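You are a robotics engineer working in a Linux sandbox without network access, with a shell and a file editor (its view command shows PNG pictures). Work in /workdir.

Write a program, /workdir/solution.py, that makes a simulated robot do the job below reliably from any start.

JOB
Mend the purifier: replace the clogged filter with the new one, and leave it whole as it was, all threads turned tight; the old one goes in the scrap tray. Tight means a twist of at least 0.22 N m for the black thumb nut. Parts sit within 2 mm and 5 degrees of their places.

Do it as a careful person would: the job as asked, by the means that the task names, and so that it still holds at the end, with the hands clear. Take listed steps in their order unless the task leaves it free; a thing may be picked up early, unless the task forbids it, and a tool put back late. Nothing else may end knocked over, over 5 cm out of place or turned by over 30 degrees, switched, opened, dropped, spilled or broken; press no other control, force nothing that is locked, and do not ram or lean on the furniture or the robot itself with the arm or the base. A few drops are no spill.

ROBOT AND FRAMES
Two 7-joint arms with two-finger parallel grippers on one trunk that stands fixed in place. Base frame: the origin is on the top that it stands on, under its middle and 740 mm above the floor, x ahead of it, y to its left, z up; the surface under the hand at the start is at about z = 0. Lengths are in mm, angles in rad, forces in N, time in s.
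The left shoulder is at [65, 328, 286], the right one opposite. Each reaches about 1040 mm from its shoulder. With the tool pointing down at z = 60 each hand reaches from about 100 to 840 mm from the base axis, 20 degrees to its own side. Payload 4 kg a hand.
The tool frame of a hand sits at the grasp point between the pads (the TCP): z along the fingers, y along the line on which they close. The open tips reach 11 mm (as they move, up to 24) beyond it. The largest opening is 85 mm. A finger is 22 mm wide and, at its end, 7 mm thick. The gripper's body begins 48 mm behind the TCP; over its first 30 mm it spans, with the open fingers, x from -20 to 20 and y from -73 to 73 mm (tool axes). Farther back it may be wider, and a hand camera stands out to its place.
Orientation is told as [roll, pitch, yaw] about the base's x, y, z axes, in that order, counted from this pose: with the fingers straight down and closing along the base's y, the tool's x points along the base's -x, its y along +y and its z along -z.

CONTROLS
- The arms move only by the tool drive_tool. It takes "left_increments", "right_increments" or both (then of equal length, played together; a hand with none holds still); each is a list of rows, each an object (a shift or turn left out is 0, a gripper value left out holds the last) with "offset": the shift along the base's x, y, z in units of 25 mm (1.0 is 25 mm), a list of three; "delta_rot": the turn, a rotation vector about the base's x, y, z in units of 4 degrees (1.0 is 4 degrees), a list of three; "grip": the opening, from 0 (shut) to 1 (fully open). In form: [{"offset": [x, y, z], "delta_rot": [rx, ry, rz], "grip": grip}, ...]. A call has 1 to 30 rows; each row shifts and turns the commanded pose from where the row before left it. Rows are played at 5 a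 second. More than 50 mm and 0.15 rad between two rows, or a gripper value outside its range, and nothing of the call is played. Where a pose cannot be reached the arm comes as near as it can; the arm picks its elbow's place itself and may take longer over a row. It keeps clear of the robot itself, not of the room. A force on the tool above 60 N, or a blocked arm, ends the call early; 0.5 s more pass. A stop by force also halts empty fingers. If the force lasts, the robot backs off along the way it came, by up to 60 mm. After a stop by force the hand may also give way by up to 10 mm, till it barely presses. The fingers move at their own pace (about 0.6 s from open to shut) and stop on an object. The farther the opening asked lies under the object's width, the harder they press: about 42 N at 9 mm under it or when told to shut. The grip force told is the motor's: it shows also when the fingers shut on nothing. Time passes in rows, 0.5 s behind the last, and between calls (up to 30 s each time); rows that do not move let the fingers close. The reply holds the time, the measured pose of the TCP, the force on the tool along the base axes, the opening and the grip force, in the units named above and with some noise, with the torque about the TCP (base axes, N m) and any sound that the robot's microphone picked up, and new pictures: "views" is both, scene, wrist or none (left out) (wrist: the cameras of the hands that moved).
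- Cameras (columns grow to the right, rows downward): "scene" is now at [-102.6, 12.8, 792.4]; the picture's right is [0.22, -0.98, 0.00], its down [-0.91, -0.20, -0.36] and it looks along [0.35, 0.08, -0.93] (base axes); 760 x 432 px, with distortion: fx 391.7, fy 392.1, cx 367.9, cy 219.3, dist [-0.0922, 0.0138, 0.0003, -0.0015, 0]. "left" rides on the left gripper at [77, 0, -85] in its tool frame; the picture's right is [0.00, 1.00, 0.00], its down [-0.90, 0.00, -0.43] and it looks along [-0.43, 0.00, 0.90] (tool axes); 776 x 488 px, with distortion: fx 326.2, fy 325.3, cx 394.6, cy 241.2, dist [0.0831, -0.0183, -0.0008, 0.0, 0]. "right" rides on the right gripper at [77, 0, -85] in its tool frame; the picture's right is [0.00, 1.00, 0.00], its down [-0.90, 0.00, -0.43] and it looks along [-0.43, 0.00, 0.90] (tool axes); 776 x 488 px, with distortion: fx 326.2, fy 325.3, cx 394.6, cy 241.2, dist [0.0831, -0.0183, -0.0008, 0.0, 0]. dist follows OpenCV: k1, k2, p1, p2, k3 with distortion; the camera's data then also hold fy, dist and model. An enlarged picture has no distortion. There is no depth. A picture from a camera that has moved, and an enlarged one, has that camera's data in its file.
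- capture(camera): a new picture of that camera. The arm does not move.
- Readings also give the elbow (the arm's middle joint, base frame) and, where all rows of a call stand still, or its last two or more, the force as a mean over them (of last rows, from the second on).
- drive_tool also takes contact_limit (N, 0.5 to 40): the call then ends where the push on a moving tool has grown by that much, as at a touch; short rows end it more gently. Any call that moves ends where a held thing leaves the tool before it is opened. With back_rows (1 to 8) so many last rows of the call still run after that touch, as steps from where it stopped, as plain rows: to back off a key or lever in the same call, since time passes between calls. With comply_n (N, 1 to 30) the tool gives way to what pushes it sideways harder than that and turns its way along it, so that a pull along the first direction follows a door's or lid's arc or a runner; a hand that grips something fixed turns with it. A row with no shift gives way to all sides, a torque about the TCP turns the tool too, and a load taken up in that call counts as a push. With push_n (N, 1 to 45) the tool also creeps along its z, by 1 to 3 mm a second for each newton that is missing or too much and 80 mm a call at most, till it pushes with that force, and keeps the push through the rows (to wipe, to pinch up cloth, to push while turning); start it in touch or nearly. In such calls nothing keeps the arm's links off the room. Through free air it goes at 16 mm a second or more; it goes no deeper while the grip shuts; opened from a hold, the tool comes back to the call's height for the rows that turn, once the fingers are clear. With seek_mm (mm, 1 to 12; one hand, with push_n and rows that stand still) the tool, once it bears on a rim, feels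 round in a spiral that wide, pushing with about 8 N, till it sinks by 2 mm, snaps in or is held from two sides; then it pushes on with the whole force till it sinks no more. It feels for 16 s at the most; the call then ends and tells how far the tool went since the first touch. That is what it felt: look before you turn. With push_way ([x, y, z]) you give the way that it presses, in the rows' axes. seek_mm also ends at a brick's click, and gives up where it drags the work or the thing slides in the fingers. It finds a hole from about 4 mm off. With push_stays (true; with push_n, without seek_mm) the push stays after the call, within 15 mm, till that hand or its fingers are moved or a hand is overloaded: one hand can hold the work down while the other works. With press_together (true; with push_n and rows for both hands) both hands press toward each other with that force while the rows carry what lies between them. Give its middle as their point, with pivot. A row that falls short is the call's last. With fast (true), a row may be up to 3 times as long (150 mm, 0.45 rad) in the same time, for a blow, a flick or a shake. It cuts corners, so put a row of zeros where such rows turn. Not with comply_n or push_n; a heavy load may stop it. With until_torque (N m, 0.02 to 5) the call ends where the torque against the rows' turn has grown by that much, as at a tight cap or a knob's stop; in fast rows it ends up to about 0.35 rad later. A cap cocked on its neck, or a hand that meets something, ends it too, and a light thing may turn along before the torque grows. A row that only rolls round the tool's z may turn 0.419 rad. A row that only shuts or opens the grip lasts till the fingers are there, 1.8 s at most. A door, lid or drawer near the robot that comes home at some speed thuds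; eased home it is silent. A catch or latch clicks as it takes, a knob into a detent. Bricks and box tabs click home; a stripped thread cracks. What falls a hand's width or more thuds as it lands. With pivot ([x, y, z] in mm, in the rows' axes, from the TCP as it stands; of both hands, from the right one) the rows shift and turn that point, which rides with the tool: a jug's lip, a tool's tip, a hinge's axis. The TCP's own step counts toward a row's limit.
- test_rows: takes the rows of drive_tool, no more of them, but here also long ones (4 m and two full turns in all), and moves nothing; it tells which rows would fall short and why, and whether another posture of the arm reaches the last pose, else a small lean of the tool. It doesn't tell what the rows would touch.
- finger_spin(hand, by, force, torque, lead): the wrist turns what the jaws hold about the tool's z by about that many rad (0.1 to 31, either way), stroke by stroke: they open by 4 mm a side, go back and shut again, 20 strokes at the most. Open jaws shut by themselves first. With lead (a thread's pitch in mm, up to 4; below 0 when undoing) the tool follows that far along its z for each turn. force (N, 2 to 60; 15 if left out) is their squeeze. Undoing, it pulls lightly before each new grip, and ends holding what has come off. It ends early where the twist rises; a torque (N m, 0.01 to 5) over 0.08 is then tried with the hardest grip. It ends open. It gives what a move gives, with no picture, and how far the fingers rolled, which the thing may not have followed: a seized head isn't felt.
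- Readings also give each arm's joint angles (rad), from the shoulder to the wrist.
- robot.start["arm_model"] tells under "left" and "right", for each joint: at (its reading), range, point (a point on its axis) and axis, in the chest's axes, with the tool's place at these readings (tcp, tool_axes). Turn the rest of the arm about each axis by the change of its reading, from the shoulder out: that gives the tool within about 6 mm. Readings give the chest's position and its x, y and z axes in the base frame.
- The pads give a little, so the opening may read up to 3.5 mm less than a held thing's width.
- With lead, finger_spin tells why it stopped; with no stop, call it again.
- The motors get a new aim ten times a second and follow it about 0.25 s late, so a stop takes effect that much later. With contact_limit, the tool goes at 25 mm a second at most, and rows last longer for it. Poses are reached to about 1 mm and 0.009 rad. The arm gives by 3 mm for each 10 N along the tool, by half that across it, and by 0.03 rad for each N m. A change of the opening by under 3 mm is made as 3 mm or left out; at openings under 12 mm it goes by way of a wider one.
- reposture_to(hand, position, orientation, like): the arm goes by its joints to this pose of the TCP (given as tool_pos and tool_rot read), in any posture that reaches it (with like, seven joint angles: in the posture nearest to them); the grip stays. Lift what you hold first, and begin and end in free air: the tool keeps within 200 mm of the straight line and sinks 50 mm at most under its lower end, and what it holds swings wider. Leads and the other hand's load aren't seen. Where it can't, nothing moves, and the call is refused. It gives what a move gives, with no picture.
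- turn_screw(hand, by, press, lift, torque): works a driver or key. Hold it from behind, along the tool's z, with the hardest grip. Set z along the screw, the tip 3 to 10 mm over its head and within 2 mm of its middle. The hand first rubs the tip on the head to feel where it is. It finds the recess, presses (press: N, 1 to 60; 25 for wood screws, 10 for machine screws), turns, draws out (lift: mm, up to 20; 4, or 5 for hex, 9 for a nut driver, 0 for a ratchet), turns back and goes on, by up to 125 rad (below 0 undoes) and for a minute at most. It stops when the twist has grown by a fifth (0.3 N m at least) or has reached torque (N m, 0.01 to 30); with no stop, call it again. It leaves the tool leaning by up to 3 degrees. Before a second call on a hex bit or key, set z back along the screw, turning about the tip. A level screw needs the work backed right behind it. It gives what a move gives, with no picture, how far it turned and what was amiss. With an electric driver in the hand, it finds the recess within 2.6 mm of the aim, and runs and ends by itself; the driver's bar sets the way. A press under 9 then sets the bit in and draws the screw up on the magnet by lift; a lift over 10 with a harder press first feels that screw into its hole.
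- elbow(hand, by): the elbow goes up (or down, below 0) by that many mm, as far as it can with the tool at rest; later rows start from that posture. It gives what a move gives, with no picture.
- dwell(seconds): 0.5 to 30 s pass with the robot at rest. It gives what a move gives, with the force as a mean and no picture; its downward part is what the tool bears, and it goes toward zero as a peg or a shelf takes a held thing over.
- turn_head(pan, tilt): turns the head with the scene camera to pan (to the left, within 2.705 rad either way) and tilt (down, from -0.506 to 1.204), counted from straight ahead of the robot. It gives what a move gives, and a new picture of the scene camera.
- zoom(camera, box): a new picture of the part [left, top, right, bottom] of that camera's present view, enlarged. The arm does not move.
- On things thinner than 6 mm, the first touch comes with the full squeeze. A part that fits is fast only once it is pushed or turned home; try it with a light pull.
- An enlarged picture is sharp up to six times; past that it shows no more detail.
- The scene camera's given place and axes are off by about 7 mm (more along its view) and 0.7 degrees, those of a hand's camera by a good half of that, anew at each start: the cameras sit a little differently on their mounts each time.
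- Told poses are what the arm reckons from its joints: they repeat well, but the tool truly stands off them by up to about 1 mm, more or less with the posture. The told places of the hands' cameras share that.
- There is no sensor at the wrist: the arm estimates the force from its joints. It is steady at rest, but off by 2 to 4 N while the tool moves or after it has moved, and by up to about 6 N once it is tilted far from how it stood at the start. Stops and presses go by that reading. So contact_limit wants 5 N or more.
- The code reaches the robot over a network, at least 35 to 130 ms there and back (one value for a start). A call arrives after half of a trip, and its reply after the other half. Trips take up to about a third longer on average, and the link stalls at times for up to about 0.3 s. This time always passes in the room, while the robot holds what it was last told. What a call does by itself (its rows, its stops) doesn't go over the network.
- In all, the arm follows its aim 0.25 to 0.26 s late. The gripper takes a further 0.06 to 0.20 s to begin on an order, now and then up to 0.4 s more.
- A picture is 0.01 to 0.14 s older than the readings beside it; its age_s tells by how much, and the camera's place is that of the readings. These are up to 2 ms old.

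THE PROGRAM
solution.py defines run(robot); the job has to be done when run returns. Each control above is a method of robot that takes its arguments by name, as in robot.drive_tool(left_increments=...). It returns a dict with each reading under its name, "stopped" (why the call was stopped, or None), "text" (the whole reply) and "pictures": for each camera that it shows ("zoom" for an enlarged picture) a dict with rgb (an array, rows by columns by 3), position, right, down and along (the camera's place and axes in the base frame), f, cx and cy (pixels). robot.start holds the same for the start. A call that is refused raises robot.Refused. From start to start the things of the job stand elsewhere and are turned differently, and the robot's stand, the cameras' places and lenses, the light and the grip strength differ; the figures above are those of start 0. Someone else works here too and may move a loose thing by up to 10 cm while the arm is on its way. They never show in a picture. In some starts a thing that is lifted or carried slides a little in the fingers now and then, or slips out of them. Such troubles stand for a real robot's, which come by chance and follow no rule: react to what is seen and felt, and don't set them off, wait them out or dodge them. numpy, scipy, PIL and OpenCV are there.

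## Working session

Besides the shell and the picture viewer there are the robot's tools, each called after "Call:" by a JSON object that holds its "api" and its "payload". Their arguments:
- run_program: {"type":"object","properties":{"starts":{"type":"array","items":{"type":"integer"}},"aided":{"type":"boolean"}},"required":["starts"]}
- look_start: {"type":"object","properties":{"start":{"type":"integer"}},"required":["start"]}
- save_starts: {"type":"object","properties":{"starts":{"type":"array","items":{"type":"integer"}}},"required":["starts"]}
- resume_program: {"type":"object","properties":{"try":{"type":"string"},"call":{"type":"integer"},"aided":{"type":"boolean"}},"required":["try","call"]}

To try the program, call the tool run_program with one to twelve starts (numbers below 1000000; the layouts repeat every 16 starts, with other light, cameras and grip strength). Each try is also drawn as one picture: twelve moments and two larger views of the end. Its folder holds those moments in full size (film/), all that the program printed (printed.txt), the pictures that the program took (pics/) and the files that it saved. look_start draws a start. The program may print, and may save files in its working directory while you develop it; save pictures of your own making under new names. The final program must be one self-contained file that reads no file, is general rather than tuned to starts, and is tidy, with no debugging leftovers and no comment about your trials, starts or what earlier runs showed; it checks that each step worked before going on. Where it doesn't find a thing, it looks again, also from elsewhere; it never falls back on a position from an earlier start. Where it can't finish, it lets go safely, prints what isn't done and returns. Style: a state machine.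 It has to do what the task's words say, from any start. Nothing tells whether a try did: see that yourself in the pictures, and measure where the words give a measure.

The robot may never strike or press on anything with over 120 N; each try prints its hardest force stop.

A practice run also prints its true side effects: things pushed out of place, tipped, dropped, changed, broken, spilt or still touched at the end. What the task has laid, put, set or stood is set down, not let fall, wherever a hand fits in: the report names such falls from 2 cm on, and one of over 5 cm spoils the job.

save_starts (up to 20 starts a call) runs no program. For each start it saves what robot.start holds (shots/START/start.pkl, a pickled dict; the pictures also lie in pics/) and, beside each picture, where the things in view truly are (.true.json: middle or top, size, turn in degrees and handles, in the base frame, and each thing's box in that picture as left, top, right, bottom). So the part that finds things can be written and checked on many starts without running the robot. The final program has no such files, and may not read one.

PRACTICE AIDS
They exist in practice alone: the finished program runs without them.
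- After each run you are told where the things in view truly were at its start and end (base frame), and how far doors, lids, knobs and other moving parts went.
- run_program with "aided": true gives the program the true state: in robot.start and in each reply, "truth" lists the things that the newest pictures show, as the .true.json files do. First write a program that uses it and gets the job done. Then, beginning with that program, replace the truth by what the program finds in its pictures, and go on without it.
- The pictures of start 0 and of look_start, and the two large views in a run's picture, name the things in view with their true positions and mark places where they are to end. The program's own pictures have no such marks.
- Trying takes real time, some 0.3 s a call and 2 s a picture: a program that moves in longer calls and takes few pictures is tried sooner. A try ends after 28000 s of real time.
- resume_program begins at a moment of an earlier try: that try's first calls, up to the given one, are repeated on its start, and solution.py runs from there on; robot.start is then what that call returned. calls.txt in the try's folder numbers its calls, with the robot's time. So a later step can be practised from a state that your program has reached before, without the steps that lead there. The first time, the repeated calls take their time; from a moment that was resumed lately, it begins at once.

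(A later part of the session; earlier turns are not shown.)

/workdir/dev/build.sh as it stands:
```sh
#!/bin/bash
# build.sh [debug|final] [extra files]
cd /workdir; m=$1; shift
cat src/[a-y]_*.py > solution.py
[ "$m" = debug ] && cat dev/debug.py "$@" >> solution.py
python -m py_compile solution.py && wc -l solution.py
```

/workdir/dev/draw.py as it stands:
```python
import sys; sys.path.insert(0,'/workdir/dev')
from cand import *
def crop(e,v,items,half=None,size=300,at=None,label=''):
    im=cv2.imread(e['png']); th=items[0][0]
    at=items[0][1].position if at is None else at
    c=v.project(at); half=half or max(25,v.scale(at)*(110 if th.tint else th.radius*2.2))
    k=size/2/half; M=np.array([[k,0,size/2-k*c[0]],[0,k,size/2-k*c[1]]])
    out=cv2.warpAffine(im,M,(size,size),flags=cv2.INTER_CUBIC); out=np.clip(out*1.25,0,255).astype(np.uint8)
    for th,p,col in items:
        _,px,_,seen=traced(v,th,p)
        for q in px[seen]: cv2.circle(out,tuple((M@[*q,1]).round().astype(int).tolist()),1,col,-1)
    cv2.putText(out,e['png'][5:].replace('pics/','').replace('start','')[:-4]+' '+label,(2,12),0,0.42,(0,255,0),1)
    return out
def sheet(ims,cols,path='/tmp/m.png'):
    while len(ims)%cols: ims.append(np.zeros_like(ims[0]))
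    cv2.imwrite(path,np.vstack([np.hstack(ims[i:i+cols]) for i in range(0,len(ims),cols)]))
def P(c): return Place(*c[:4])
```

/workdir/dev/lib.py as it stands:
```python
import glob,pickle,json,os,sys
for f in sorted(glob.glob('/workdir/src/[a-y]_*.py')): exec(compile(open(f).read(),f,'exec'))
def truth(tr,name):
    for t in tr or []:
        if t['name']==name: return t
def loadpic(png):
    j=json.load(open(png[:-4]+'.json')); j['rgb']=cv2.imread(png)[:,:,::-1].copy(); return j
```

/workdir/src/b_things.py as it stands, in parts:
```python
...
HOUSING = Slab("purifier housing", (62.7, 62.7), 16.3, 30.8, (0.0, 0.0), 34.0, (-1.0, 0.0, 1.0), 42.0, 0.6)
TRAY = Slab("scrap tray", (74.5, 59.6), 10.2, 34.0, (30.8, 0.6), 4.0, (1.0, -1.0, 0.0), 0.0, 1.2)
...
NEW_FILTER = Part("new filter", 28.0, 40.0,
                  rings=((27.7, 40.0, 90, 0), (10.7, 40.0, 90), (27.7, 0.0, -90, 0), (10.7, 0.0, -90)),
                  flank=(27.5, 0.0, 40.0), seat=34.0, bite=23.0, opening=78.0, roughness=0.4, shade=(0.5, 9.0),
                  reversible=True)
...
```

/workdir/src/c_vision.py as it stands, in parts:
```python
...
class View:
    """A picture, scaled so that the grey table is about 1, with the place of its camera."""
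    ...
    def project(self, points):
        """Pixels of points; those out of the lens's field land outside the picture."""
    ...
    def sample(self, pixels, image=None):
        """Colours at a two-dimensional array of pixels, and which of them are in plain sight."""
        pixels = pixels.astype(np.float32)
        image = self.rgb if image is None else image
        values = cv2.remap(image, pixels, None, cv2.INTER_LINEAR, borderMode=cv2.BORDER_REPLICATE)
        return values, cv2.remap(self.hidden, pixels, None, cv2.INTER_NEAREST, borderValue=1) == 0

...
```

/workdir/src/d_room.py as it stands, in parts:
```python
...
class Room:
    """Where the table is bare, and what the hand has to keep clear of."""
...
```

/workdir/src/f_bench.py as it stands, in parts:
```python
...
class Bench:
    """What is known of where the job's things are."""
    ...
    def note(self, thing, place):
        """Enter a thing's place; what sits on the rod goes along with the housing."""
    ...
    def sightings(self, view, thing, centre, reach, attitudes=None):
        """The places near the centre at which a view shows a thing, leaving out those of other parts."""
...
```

```bash
cd /workdir; sed -n '/===== fit_guard/,$p' runs/036_start6/log.txt | cut -c1-250 | head -150
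```

```text
===== fit_guard ['new filter']
141   test ok
142   test ok
143 t392 drive_ r 9r [254.5 -95.1 165.5] [0 -0 -1.48] F [-0.5 0.3 1.5] Mz 0.12 gap 84.8 q7 0.8 E [114 -266 698]   
144 t394 drive_ r 9r [309.6 -178.9 165.3] [0 0 -0.49] F [-0.4 1.3 0.4] Mz 0.01 gap 84.8 q7 2.1 E [123 -295 700]   
145 capt H[207 57]z0y-123 F[206 57]z34y122 G[309 -179]z0y-153 N[235 193]z0y-149 T[82 -166]z0y-76
   FIND filter guard r16 [308.6 -178.9 28] yaw -28 tilt 0 sup 0.87 n2 err [-0.4 0.1 0] 0.3s
   RES observe 0.13
146 t396 drive_ r 6r [309.8 -179.2 84.6] [0 0 -0.49] F [-0.2 0.1 1.2] Mz 0.18 gap 84.8 q7 2.1 E [193 -252 677]   
147 t397 drive_ r 1r [308.4 -178.9 84.2] [0 0 -0.49] F [0.1 0.4 1.3] Mz 0.14 gap 84.8 q7 2.1 E [193 -252 677]   
148 capt H[207 57]z0y-123 F[206 57]z34y122 G[309 -179]z0y-153 N[235 193]z0y-149 T[82 -166]z0y-76
   FIND filter guard r16 [308.4 -178.9 28] yaw -28 tilt 0 sup 0.83 n1 err [-0.6 0.1 0] 0.3s
   RES observe 0.17
149 t398 drive_ r 1r [308.3 -179 84.3] [0 0 -0.49] F [0.1 0.4 1.3] Mz 0.15 gap 84.8 q7 2.1 E [193 -252 677]   
150 t402 drive_ r 15r contact_limit=10.0 [308.8 -178.5 33.1] [0 0 -0.49] F [-0.2 -0.9 1.1] Mz 0.15 gap 84.8 q7 2.1 E [246 -222 648]   
151 t403 drive_ r 1r [308.7 -178.5 34] [0 0 -0.49] F [-0.1 -0.4 1.7] Mz 0.14 gap 69.2 q7 2.1 E [245 -223 648]   
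152 t405 drive_ r 7r [308.5 -178.8 165.9] [0 0 -0.49] F [-0.4 0.7 -0.9] Mz 0.14 gap 69.2 q7 2.1 E [122 -296 701]   
153   test ok
154 t407 drive_ r 6r [246.7 -37.3 165.4] [0 0 -0.18] F [-0.4 0.5 0.2] Mz 0.07 gap 69.2 q7 1.9 E [137 -240 690]   
155 t409 drive_ r 5r [206.5 57.5 165.5] [0 -0 0.03] F [-0.1 0.1 0.9] Mz 0.13 gap 0.0 q7 1.9 E [148 -182 670]  STOP stopped in row 5 (right hand): the held thing left the tool; the commanded pose is now the measured one 
PRINT Setback while trying to put the guard back: the filter guard has slipped out of the fingers
===== recover ['new filter']
===== search ['new filter']
156 capt H[207 57]z0y-123 F[206 58]z34y122 G[213 45]z30y-127TILT32 N[235 193]z0y-149 O[81 -167]z4y-122 T[82 -166]z0y-76
   FIND filter guard r200 [346.5 -27.2 35] yaw 260 tilt 90 sup 0.78 n17 err [133.5 -72.2 -45] 20.9s
157   test ok
158 t432 drive_ r 8r [206.4 56.9 238] [0 0 -0.95] F [-0.5 0.5 0.2] Mz 0.12 gap 85.2 q7 1.0 E [112 -211 686]   
159 t434 drive_ r 8r [206.6 56.9 300.5] [0 0 -1.8] F [-0.2 0.1 0.3] Mz 0.07 gap 85.2 q7 0.2 E [91 -225 692]   
160 t436 drive_ r 4r [206.2 57 380.5] [0 0 -1.8] F [-0.7 0.4 0.7] Mz 0.11 gap 85.2 q7 0.2 E [90 -237 695]   
161 t440 repost r  [303.7 -330.5 656.7] [0 0.79 -3.14] F [-1.1 -0.6 4.1] Mz -0.06 gap 85.2 q7 0.0 E [-141 -335 655]   
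162 t441 drive_ r 1r [303.5 -329.8 656.4] [0 0.79 -3.14] F [-1.4 -1.1 3.8] Mz 0.01 gap 20.1 q7 0.0 E [-142 -336 655]   
163 turn H[207 57]z0y-123 F[206 58]z34y122 G[213 45]z30y-127TILT32 N[235 193]z0y-149 O[81 -167]z4y-122
   FIND filter guard r440 [211.6 48.6 69] yaw 146 tilt 90 sup 0.53 n5 err [-1.4 3.6 -11] 121.2s
164 t475 repost r  [389.8 -15.5 330.6] [0 -0 -2.38] F [0.7 -0.8 2.3] Mz 0.12 gap 20.1 q7 -0.0 E [170 -235 681]   
165   test ok
166 t477 drive_ r 7r [350.3 -3.2 360.4] [-0 0 3.07] F [0.7 -0.2 1.8] Mz 0.02 gap 84.8 q7 -0.9 E [138 -237 689]   
167 t479 drive_ r 6r [280.9 21.8 274.7] [-0 0 2.86] F [-0.1 -0.7 2] Mz 0.05 gap 84.8 q7 -1.3 E [122 -229 690]   
168 t481 drive_ r 6r [211.4 48.7 164.2] [-0 0 2.86] F [-0.8 0.2 1.1] Mz 0.06 gap 84.8 q7 -1.5 E [123 -178 673]   
169 capt H[207 57]z0y-123 F[206 58]z34y122 G[213 45]z30y-127TILT32 N[235 193]z0y-149 O[81 -167]z4y-122 T[82 -166]z0y-76
   FIND filter guard r40 none err None 2.0s
170   test ok
171 t486 drive_ r 5r [243.5 92.8 229.9] [-0 0 2.85] F [-0.4 -0.4 0.7] Mz 0.08 gap 84.8 q7 -1.4 E [131 -171 669]   
172 capt H[207 57]z0y-123 F[206 58]z34y122 G[213 45]z30y-127TILT32 N[235 193]z0y-149 O[81 -167]z4y-122 T[82 -166]z0y-76
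   FIND filter guard r200 [376 94.8 35] yaw 260 tilt 90 sup 0.56 n3 err [163 49.8 -45] 28.5s
173   test ok
174 t517 drive_ r 9r [63.4 92.2 229.5] [-0 -0.17 -2.9] F [0.1 -0.7 0.2] Mz 0.14 gap 84.8 q7 -1.2 E [104 -177 675]   
175 capt H[207 57]z0y-123 F[206 58]z34y122 G[213 45]z30y-127TILT32 N[235 193]z0y-149 O[81 -167]z4y-122 T[82 -166]z0y-76
   FIND filter guard r200 none err None 20.7s
176   test ok
177 t539 drive_ r 6r [173.7 -13.8 229.2] [-0 -0.07 -2.9] F [-0.7 0.1 0.9] Mz 0.13 gap 84.8 q7 -0.9 E [101 -263 699]   
178 t541 drive_ r 5r [243.6 -86.9 229.5] [-0 0 -2.9] F [-0.7 0.4 1.1] Mz 0.07 gap 84.8 q7 -0.7 E [86 -305 705]   
179 capt H[207 57]z0y-123 F[206 58]z34y122 G[213 45]z30y-127TILT32 N[235 193]z0y-149 O[81 -167]z4y-122 T[82 -166]z0y-76
   FIND filter guard r200 none err None 24.3s
180   test ok
181 t568 drive_ r 9r [63.1 -87.3 229.2] [0 -0.18 2.86] F [0.9 0.7 1.4] Mz 0.19 gap 84.8 q7 -1.5 E [51 -359 706]   
182 capt H[207 57]z0y-123 F[206 58]z34y122 G[213 45]z30y-127TILT32 N[235 193]z0y-149 O[81 -167]z4y-122 T[82 -166]z0y-76
   FIND filter guard r200 none err None 30.9s
183   test ok
184 t600 drive_ r 8r [186.6 88.1 229.3] [-0 -0.12 2.86] F [-1 0.1 1.3] Mz 0.15 gap 84.8 q7 -1.4 E [130 -189 676]   
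185 t602 drive_ r 8r [244.4 272.7 229] [0 0 2.86] F [-1 0 2.1] Mz 0.07 gap 84.8 q7 -1.6 E [158 -29 563]   
186 capt H[207 57]z0y-123 F[206 58]z34y122 G[213 45]z30y-127TILT32 N[235 193]z0y-149 O[81 -167]z4y-122
   FIND filter guard r200 none err None 26.3s
187   test ok
188 t631 drive_ r 7r [248.2 83.4 229.9] [-0 0 2.86] F [0.8 0.8 1.9] Mz 0.05 gap 84.8 q7 -1.4 E [136 -181 672]   
189 t633 drive_ r 7r [247.9 -105.4 230] [-0 -0.07 2.85] F [0.4 0.8 2.3] Mz 0.2 gap 84.8 q7 -1.0 E [86 -309 705]   
190 t635 drive_ r 7r [243.7 -267.4 229.5] [-0 -0.17 2.86] F [-0.2 0.5 2] Mz 0.29 gap 84.8 q7 -0.5 E [38 -350 706]   
191 capt H[207 57]z0y-123 F[206 58]z34y122 G[213 45]z30y-127TILT32 N[235 193]z0y-149 O[81 -167]z4y-122 T[82 -166]z0y-76
   FIND filter guard r200 none err None 15.7s
192   test ok
193 t653 drive_ r 8r [424.2 -267.4 229.8] [0 0 2.85] F [-0.5 0.1 2.1] Mz 0.16 gap 84.8 q7 -0.3 E [151 -287 694]   
194 capt H[207 57]z0y-123 F[206 58]z34y122 G[213 45]z30y-127TILT32 N[235 193]z0y-149 O[81 -167]z4y-122 T[82 -166]z0y-76
   FIND filter guard r200 none err None 7.0s
195   test ok
196 t663 drive_ r 9r [319 -52.8 301.4] [0 -0.05 -2.88] F [-0.1 1.3 2.3] Mz 0.15 gap 84.8 q7 -0.5 E [122 -264 697]   
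197 t665 drive_ r 9r [192.3 33.3 330.7] [0 -0.09 -2.37] F [0.5 0.1 2.1] Mz 0.1 gap 84.8 q7 -0.4 E [107 -237 694]   
198 t668 drive_ r 9r [18 -136 273.8] [0 -0.14 -1.93] F [0.1 0.1 1] Mz -0.01 gap 84.8 q7 -0.4 E [52 -385 703]   
199 t670 drive_ r 8r [-116.3 -267.6 229.7] [0 -0.17 -1.6] F [-0.8 0.7 1] Mz 0.11 gap 84.8 q7 -0.7 E [71 -408 699]   
200 capt H[207 57]z0y-123 F[206 58]z34y122 G[213 45]z30y-127TILT32 N[235 193]z0y-149 O[81 -167]z4y-122 T[82 -166]z0y-76
   FIND filter guard r200 none err None 21.3s
201   test ok
202 t694 drive_ r 9r [73.9 -118.5 280.8] [-0.01 -0.14 -1.7] F [-0.6 0.3 0.6] Mz 0.04 gap 84.8 q7 -0.0 E [55 -366 705]   
203 t696 drive_ r 9r [264.1 30.1 331.2] [-0 -0.1 -1.82] F [0.2 0 1.7] Mz 0.05 gap 84.8 q7 0.3 E [124 -212 685]   
204 t699 drive_ r 9r [313.8 -53.6 318.9] [-0.01 -0.06 -1.93] F [-0.9 0.1 0.9] Mz 0.03 gap 84.8 q7 0.4 E [117 -265 698]   
205 t701 drive_ r 8r [276.3 -263.8 271.4] [-0 -0.02 -2.03] F [-0.3 0.3 1.1] Mz 0.07 gap 84.8 q7 0.7 E [15 -376 702]   
206 t703 drive_ r 8r [243.3 -445.6 230.7] [-0 -0 -2.11] F [-0.9 1.5 1.6] Mz 0.42 gap 84.8 q7 1.3 E [-22 -386 695]   
207 t704 elbow r by=400 [243.6 -446.7 230.6] [0 -0 -2.12] F [0.5 5.8 2.5] Mz 0.17 gap 84.8 q7 1.4 E [-13 -357 699]   
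208 capt H[207 57]z0y-123 F[206 58]z34y122 G[213 45]z30y-127TILT32 N[235 193]z0y-149 O[81 -167]z4y-122 T[82 -166]z0y-76
   FIND filter guard r200 none err None 17.1s
209   test ok
210 t724 drive_ r 8r [435.1 -350.5 230.4] [-0 0 -2.12] F [-1.3 -0.1 0.4] Mz 0.24 gap 84.8 q7 1.3 E [166 -294 692]   
211 t726 drive_ r 8r [585.1 -276.2 227.2] [0.05 0.04 -2.16] F [-43.2 -12.5 1.6] Mz -0.91 gap 83.6 q7 1.1 E [272 -245 640]   
PRINT Setback while trying to find what is missing: the right hand did not arrive (it fell short)
===== recover ['new filter']
===== search ['new filter']
212 capt H[207 57]z0y-123 F[206 58]z34y122 G[213 45]z30y-127TILT32 N[235 193]z0y-149 O[81 -167]z4y-122
   FIND filter guard r200 none err None 14.5s
213   test ok
214 t743 drive_ r 7r [444.8 -169 267.4] [-0.04 -0.03 -2.12] F [-0.1 0.2 0.7] Mz 0.26 gap 84.8 q7 0.8 E [172 -232 680]   
PRINT Setback while trying to find what is missing: the right hand did not arrive (it fell short)
===== recover ['new filter']
===== search ['new filter']
215 capt H[207 57]z0y-123 F[206 58]z34y122 G[213 45]z30y-127TILT32 N[235 193]z0y-149 O[81 -167]z4y-122 T[82 -166]z0y-76
   FIND filter guard r200 [534.2 -39.7 35] yaw -3 tilt 90 sup 0.62 n5 err [321.2 -84.7 -45] 14.2s
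216   test ok
217 t759 drive_ r 7r [299.5 -44 289] [-0 -0.03 -2.12] F [0.4 -0.6 2.2] Mz 0.15 gap 84.8 q7 0.2 E [98 -254 698]   
218 t761 drive_ r 6r [206.5 58.2 299.9] [-0.01 -0.01 -2.12] F [0 0.3 2.1] Mz 0.15 gap 84.8 q7 -0.1 E [83 -217 691]   
219 t762 drive_ r 4r [207.6 57.5 379.9] [-0.01 -0.01 -2.12] F [-0.2 0.2 0.5] Mz 0.05 gap 84.8 q7 -0.1 E [83 -229 694]   
220 t767 repost r  [303.5 -329.5 655.8] [-0 0.79 3.14] F [-0.7 1 2.9] Mz -0.16 gap 84.8 q7 0.0 E [-142 -335 655]   
221 t768 drive_ r 1r [303.5 -330.2 655.4] [0 0.79 3.14] F [-1.3 1.2 3] Mz -0.13 gap 19.6 q7 -0.0 E [-142 -334 655]   
222 turn H[207 57]z0y-123 F[206 58]z34y122 G[213 45]z30y-127TILT32 N[235 193]z0y-149 O[81 -167]z4y-122
   FIND filter guard r440 [54.9 -3 35] yaw 271 tilt 90 sup 0.50 n5 err [-158.1 -48 -45] 102.0s
223 t802 repost r  [390.3 -15.7 330.7] [-0 -0 -2.38] F [-0.6 0.6 1.9] Mz 0.26 gap 19.6 q7 -0.0 E [170 -236 681]   
224   test right hand would fall short: row 5, 6, 7, 8, 9, 10, 11, 12, 13, 14, 15, 16, 17, 18 (row 5: the arm would meet the other arm; short
225   test ok
226 t805 drive_ r 7r [427.7 -150.1 343.9] [-0 0 -2.38] F [0 0.9 0.8] Mz 0.09 gap 85.2 q7 0.3 E [148 -290 695]   
227 t807 drive_ r 7r [423.9 -268.2 229.9] [-0 0 -2.38] F [0.3 -0.5 1.6] Mz 0.15 gap 85.2 q7 0.6 E [154 -311 696]   
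228 capt H[207 57]z0y-123 F[206 58]z34y122 G[213 45]z30y-127TILT32 N[235 193]z0y-149 O[81 -167]z4y-122 T[82 -166]z0y-76
   FIND filter guard r200 none err None 6.2s
229   test ok
230 t816 drive_ r 8r [579.3 -268.7 231.1] [0.03 0.04 -2.35] F [-42.2 -6.5 -18.9] Mz 0.86 gap 85.2 q7 0.7 E [268 -293 650]   
PRINT Setback while trying to find what is missing: the right hand did not arrive (it fell short)
===== recover ['new filter']
===== search ['new filter']
231 capt H[207 57]z0y-123 F[206 58]z34y122 G[213 45]z30y-127TILT32 N[235 193]z0y-149 O[81 -167]z4y-122
   FIND filter guard r200 none err None 13.1s
232   test ok
233 t831 drive_ r 7r [448.9 -172.9 266.4] [-0.03 -0 -2.37] F [-1.5 -0.2 2.1] Mz 0.02 gap 85.2 q7 0.4 E [180 -281 686]   
PRINT Setback while trying to find what is missing: the right hand did not arrive (it fell short)
===== recover ['new filter']
===== search ['new filter']
234 capt H[207 57]z0y-123 F[206 58]z34y122 G[213 45]z30y-127TILT32 N[235 193]z0y-149 O[81 -167]z4y-122 T[82 -166]z0y-76
   FIND filter guard r200 [541.8 -72.7 35] yaw 262 tilt 90 sup 0.61 n11 err [328.8 -117.7 -45] 14.5s
235   test ok
236 t848 drive_ r 7r [316.8 -60.6 291.2] [0 0 -2.25] F [-0.8 -1.1 2.2] Mz 0.25 gap 85.2 q7 0.1 E [119 -284 700]   
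237 t850 drive_ r 7r [206.2 57.4 299] [0 0 -2.12] F [-0.1 0.2 1.8] Mz 0.25 gap 85.2 q7 -0.2 E [120 -234 691]   
238 t851 drive_ r 4r [206 57.1 379.6] [0 0 -2.12] F [0.1 0.1 0.7] Mz 0.08 gap 85.2 q7 -0.2 E [114 -245 694]   
239 t855 repost r  [303.7 -329.7 656.8] [-0 0.79 3.14] F [-1 -0.8 3.8] Mz 0.0 gap 85.2 q7 0.0 E [-141 -336 656]   
240 t856 drive_ r 1r [303.7 -329.7 656.3] [-0 0.79 3.14] F [-1 -0.7 3.8] Mz 0.01 gap 19.6 q7 0.0 E [-141 -336 656]   
241 turn H[207 57]z0y-123 F[206 58]z34y122 G[213 45]z30y-127TILT32 N[235 193]z0y-149 O[81 -167]z4y-122
   FIND filter guard r440 [363.7 99.6 35] yaw 270 tilt 90 sup 0.53 n2 err [150.7 54.6 -45] 98.2s
242 t890 repost r  [389.5 -16.1 330.7] [0 0 -2.38] F [-0.6 -0.1 1.2] Mz 0.11 gap 19.6 q7 -0.0 E [170 -239 681]   
243   test ok
244 t892 drive_ r 7r [428.4 -149.8 343.7] [-0 0 -2.38] F [-0.2 0.3 1.9] Mz 0.14 gap 85.2 q7 0.3 E [150 -292 695]   
245 t894 drive_ r 7r [425.1 -267.6 230.6] [-0 0 -2.38] F [-0.2 -0.6 1.5] Mz 0.28 gap 85.2 q7 0.6 E [155 -309 695]   
246 capt H[207 57]z0y-123 F[206 58]z34y122 G[213 45]z30y-127TILT32 N[235 193]z0y-149 O[81 -167]z4y-122 T[82 -166]z0y-76
   FIND filter guard r200 none err None 6.0s
247   test ok
248 t903 drive_ r 8r [578.4 -266.5 234.5] [0.04 0.06 -2.35] F [-2.4 -0.2 2.3] Mz 0.12 gap 85.2 q7 0.7 E [263 -295 653]  STOP stopped in row 8 (right hand): the force on the tool passed its limit at 60 N (the readings are from after the stop); the com
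PRINT Setback while trying to find what is missing: the right hand did not arrive (stopped in row 8 (right hand): the force on the tool passed its limit at 60 N (the readings are from after the stop); the commanded pose is now the measured one)
===== recover ['new filter']
```

View /workdir/runs/036_start6/film.png

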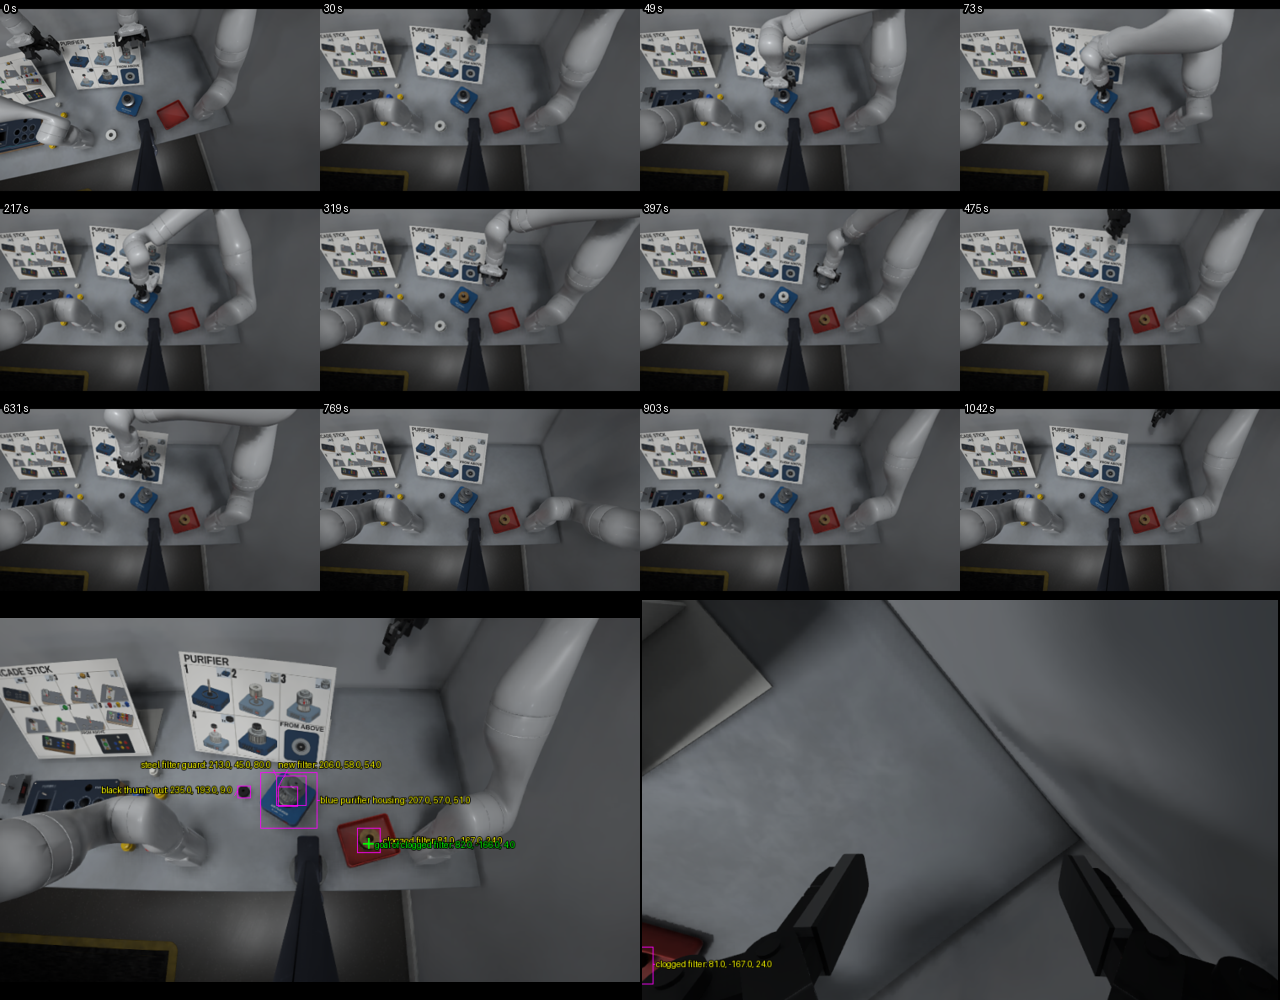

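```bash
cd /workdir; cat dev/roomview.py | head -40; ls runs/036_start6/pics | grep scene; sed -n '/===== fit_guard/,/===== fit_nut/p' runs/036_start7/log.txt | grep -E "FIND|PRINT|capt|=====" | cut -c1-200 | head -20;  sed -n '/===== fit_nut/,/===== run_nut/p' runs/036_start4/log.txt | grep -E "FIND|PRINT|=====" | cut -c1-200 | head -30
```

```text
exec(open('/workdir/dev/lib.py').read())
ims=[]
for d in sys.argv[1:]:
    f=[x for x in sorted(glob.glob(d+'/pics/*_scene.png')) if '000_' not in x][0]
    v=View(loadpic(f)); pl={t:find(v,t,Room.CENTRE,380,8) for t in (HOUSING,TRAY,NEW_FILTER)}
    for q in pl.values(): q.position=v.origin+(q.position-v.origin)*v.origin[2]/(v.origin[2]-q.position[2])
    s=1 if pl[HOUSING].position[1]>0 else -1
    posts=[(np.zeros(3),46.,230.),(np.array([60,-330*s,0.]),48,330),(np.array([60,330*s,0.]),48,680)]
    r=Room(v,pl,posts); im=np.clip(v.sample(v.project(r.grid))[0][:,:,::-1]*130,0,255).astype(np.uint8).copy()
    im[r.bare_depth>0,1]=np.minimum(im[r.bare_depth>0,1]+40.,255); im[r.clutter_distance<0,2]=np.minimum(im[r.clutter_distance<0,2]+70.,255)
    for k,s in enumerate(itertools.islice(r.parking_spots(GUARD),3)):
        c=((s-r.grid[0,0])/4)[[1,0]].astype(int); cv2.circle(im,tuple(map(int,c)),9-3*k,(255,255,0),1)
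    ims.append(cv2.resize(im[::-1,::-1][20:200],None,fx=2,fy=2))
n=min(4,len(ims))
while len(ims)%n: ims.append(ims[0]*0)
cv2.imwrite('/tmp/m.png',np.vstack([np.hstack(ims[i:i+n]) for i in range(0,len(ims),n)]))
000_scene.json
000_scene.png
009_scene.json
009_scene.png
185_scene.json
185_scene.png
252_scene.json
252_scene.png
272_scene.json
272_scene.png
289_scene.json
289_scene.png
308_scene.json
308_scene.png
===== fit_guard ['new filter']
149 capt H[204 77]z0y-117 F[204 76]z34y161 G[261 314]z0y-117 N[201 230]z0y-146
   FIND filter guard r16 [260.9 314.2 28] yaw 4 tilt 0 sup 0.81 n1 err [-0.1 0.2 0] 0.2s
153 capt H[204 77]z0y-117 F[204 76]z34y161 G[230 358]z0y-117 N[201 230]z0y-146
   FIND filter guard r16 none err None 0.0s
   FIND filter guard r130 [229.9 358 28] yaw 4 tilt 0 sup 0.85 n1 err [-0.1 -0 0] 0.8s
PRINT Setback while trying to put the guard back: the filter guard has moved
===== recover ['new filter']
===== fit_guard ['new filter']
161 capt H[204 77]z0y-117 F[204 76]z34y161 G[230 358]z0y-117 N[201 230]z0y-146
   FIND filter guard r16 [230 358.1 28] yaw 4 tilt 0 sup 0.72 n1 err [0 0.1 0] 0.3s
163 capt H[204 77]z0y-117 F[204 76]z34y161 G[230 358]z0y-117 N[201 230]z0y-146
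   FIND filter guard r16 [230.1 358.6 28] yaw 4 tilt 0 sup 0.79 n1 err [0.1 0.6 0] 0.3s
175 capt H[204 77]z0y-117 F[204 76]z34y161 G[204 76]z125y-75 N[201 230]z0y-146 O[130 -114]z4y-135 T[129 -114]z0y-95
   FIND purifier housing r16 [203.6 76.9 0] yaw 63 tilt 0 sup 1.00 n1 err [-0.4 -0.1 0] 0.1s
182 capt H[204 77]z0y-117 F[204 76]z34y161 G[203 77]z34y-75 N[201 230]z0y-146 O[130 -114]z4y-135 T[129 -114]z0y-95
   FIND purifier housing r16 [203.6 76.8 0] yaw 63 tilt 0 sup 1.00 n1 err [-0.4 -0.2 0] 0.2s
   FIND filter guard r16 [203.6 77.7 62] yaw 4 tilt 0 sup 0.76 n1 err [0.6 0.7 0] 0.2s
===== fit_nut ['new filter', 'filter guard']
===== fit_nut ['new filter', 'filter guard']
   FIND thumb nut r16 [212.5 233 9] yaw -58 tilt 0 sup 0.87 n1 err [-0.5 0 0] 0.3s
   FIND thumb nut r16 [212.4 233 9] yaw -58 tilt 0 sup 0.77 n1 err [-0.6 0 -0] 0.3s
PRINT Setback while trying to put the thumb nut back: the thumb nut has slipped out of the fingers
===== recover ['new filter', 'filter guard']
===== search ['new filter', 'filter guard']
   FIND thumb nut r200 [193.6 241.5 9] yaw 0 tilt 0 sup 0.84 n2 err [-0.4 -0.5 0] 14.4s
   FIND thumb nut r40 [193.7 241.4 9] yaw 0 tilt 0 sup 0.63 n1 err [-0.3 -0.6 0] 1.9s
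   FIND thumb nut r40 [193.5 241.7 9] yaw -0 tilt 0 sup 0.89 n1 err [-0.5 -0.3 0] 2.2s
===== fit_nut ['new filter', 'filter guard']
   FIND thumb nut r16 [193.7 241.6 9] yaw -0 tilt 0 sup 0.84 n1 err [-0.3 -0.4 0] 0.3s
   FIND thumb nut r16 [193.8 242.2 9] yaw 0 tilt 0 sup 0.76 n1 err [-0.2 0.2 0] 0.3s
   FIND purifier housing r16 [225.7 101.8 0] yaw 4 tilt 0 sup 1.00 n1 err [-0.3 -0.2 0] 0.3s
   FIND purifier housing r16 [226 101.7 0] yaw 4 tilt 0 sup 0.81 n1 err [-0 -0.3 0] 0.3s
   FIND thumb nut r16 [226.9 100 102.5] yaw -73 tilt 0 sup 0.73 n1 err [0.9 -2 -4.5] 0.3s
===== run_nut_down ['new filter', 'filter guard', 'thumb nut']
```

```bash
cd /workdir; dev/build.sh final; cat > dev/roomview.py <<'E'
import sys; sys.path.insert(0,'/workdir/dev')
from draw import *
def room_of(d):
    f=[x for x in sorted(glob.glob(d+'/pics/*_scene.png')) if '000_' not in x][0]
    v=View(loadpic(f)); b=Bench()
    for t in (HOUSING,TRAY,NEW_FILTER):
        for p in b.sightings(v,t,Room.CENTRE,380,[(0.,0.)])[:1]: b.note(t,p)
    return v,Room(v,b.places,[np.array([60,s*330,286.]) for s in (1,-1)])
def pic(d):
    v,r=room_of(d); im=np.clip(v.sample(v.project(r.grid))[0][:,:,::-1]*130,0,255).astype(np.uint8).copy()
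    im[r.bare_depth>0,1]=np.minimum(im[r.bare_depth>0,1]+25.,255); m=r.clutter_distance[...,0]<=0; im[m,2]=np.minimum(im[m,2]+60.,255)
    m=r.clutter_distance[...,16]<=0; im[m,0]=np.minimum(im[m,0]+60.,255)
    return cv2.resize(im[::-1,::-1][:200],None,fx=1.5,fy=1.5)
if __name__=='__main__':
    from multiprocessing import Pool
    with Pool(2) as p: sheet(p.map(pic,sys.argv[1:]),4)
E
python dev/roomview.py runs/036_start{3,4,6,7} runs/035_start{1,5,8,10} runs/023_start{2,9,11,13,14,15} runs/032_start0
```

```text
1664 solution.py
```

View /tmp/m.png

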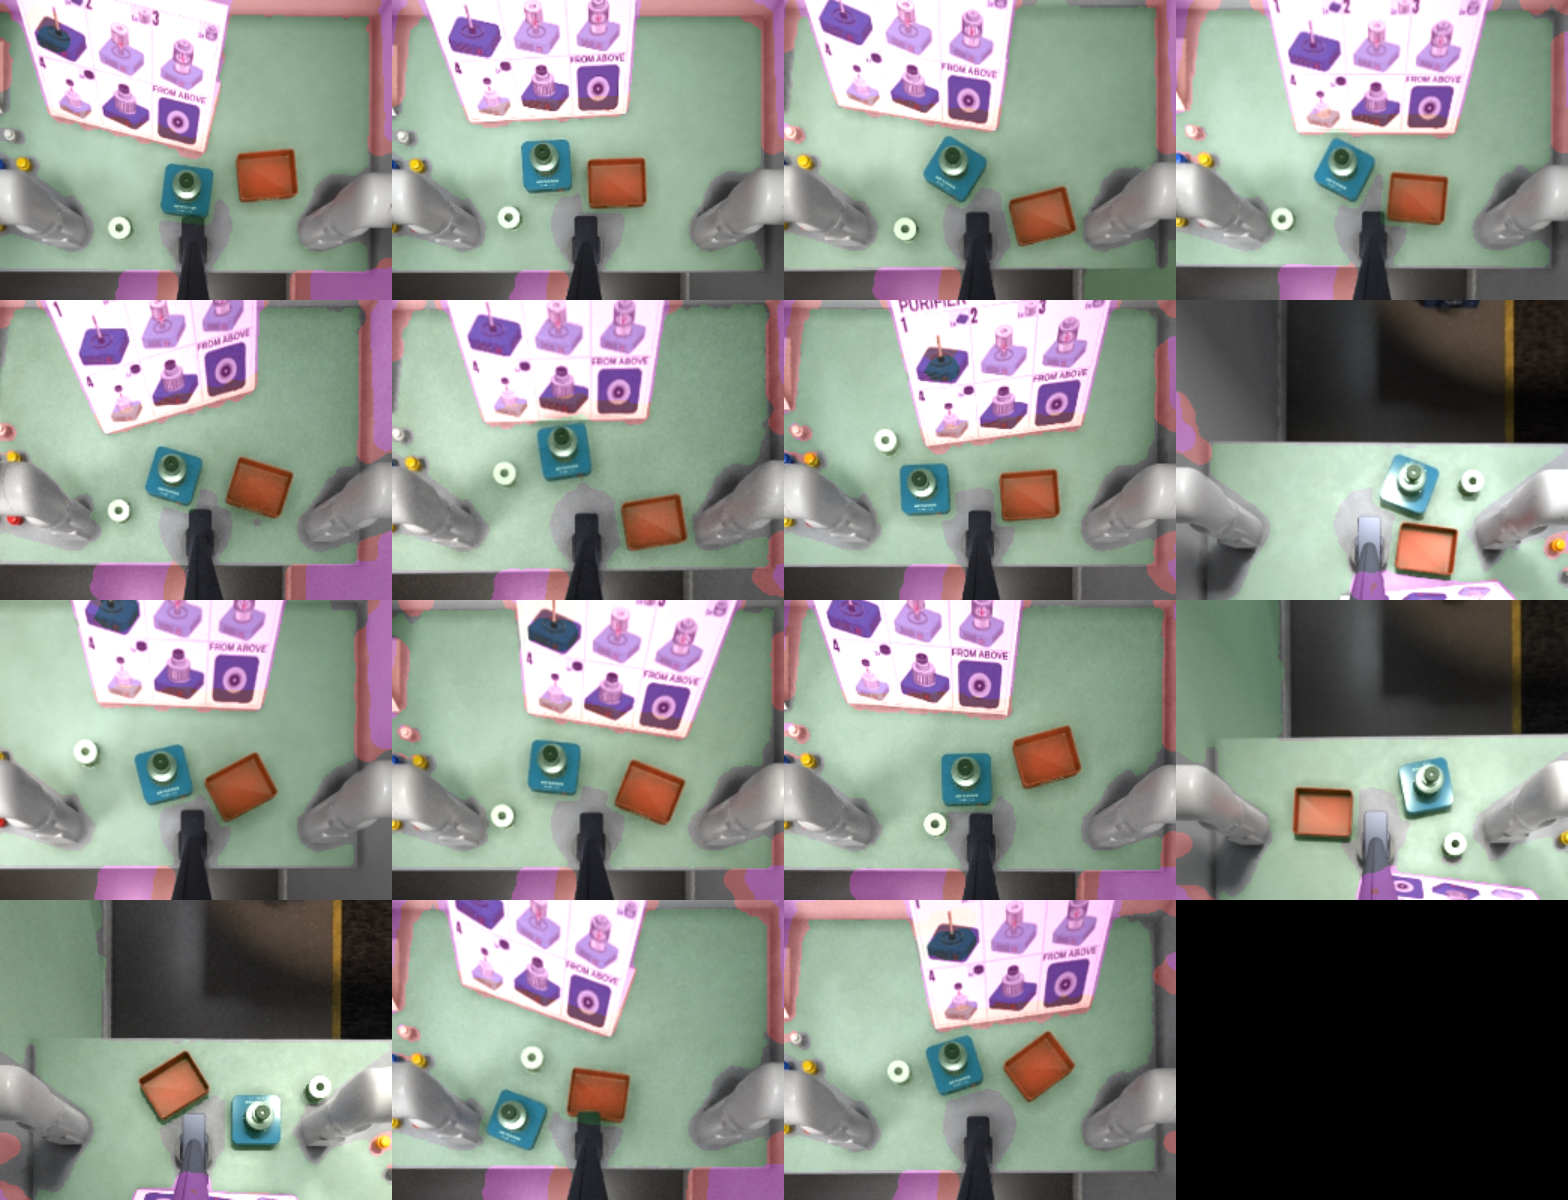

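```bash
cd /workdir; cp -r src /tmp/src_036; grep -n "fit(" src/*.py dev/debug.py | cut -c1-150; grep -n "mount is\|\.lying\|\.upright" src/*.py | cut -c1-170
```

```text
src/c_vision.py:219:def fit(view, thing, start, doubt):
src/c_vision.py:251:        place = fit(view, thing, guess, np.array([8.0, 8.0, view.height_doubt, yaw_doubt, 1e-3]))
src/e_arm.py:141:        seen = max((fit(view, load.part, start, np.array([2.0, 2.0, 3.0, 1e-3, 0.08])) for start in starts),
src/f_bench.py:81:        seen = max((fit(view, NUT, start, np.array([0.3, 0.3, 4.0, 1e-3, 1e-3])) for start in starts),
src/g_worker.py:58:            place = fit(views[-1], HOUSING, found[0], np.array([8.0, 8.0, 8.0, 0.3, 1e-3]))
src/c_vision.py:25:        self.height_doubt = 8.0 if mount is None else 0.4
src/c_vision.py:26:        self.remount(np.zeros(6) if mount is None else mount)
src/c_vision.py:173:    if part is not NUT or place.lying:
src/c_vision.py:176:    return brass != place.upright
src/c_vision.py:250:        yaw_doubt = 0.3 if thing.tint or guess.lying else 1e-3
src/e_arm.py:144:        if self.mount is not None and seen.support > LEAST_SUPPORT and strayed:
src/f_bench.py:33:            if place.upright and self.off_rod(place.position) < 9:
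src/g_worker.py:68:        if all(each.mount is None for each in self.arms) and length(offset) < 30:
src/g_worker.py:102:        apart = 6.0 if arm.mount is not None else 16.0
src/g_worker.py:136:        if self.arm.mount is None:
src/g_worker.py:149:        ahead, behind = (place.yaw, place.yaw + math.pi) if place.lying else (None, None)
src/g_worker.py:156:        point = place.position + along * place.axis * (1 if place.upright or place.lying else -1)
src/g_worker.py:177:            yaw += wrapped(place.yaw - yaw, math.pi) if place.lying else 0.0
src/g_worker.py:178:            station = self.station_at(part, place, max(abs(lean), abs(later)) > 0.1 or not place.upright)
src/g_worker.py:194:        slant = pose[4] - place.tilt * (-1 if place.lying and math.cos(place.yaw - pose[3]) < 0 else 1)
src/g_worker.py:257:        self.take(part, self.grasps(self.LEANS, (place.yaw, place.yaw + math.pi) if place.lying else (None,)))
src/g_worker.py:263:            if self.arm.mount is None:
src/g_worker.py:280:            elif not self.places[part].upright:
src/g_worker.py:322:        if arm.mount is None:
src/h_task.py:54:        if all(arm.mount is None for arm in self.arms):
```

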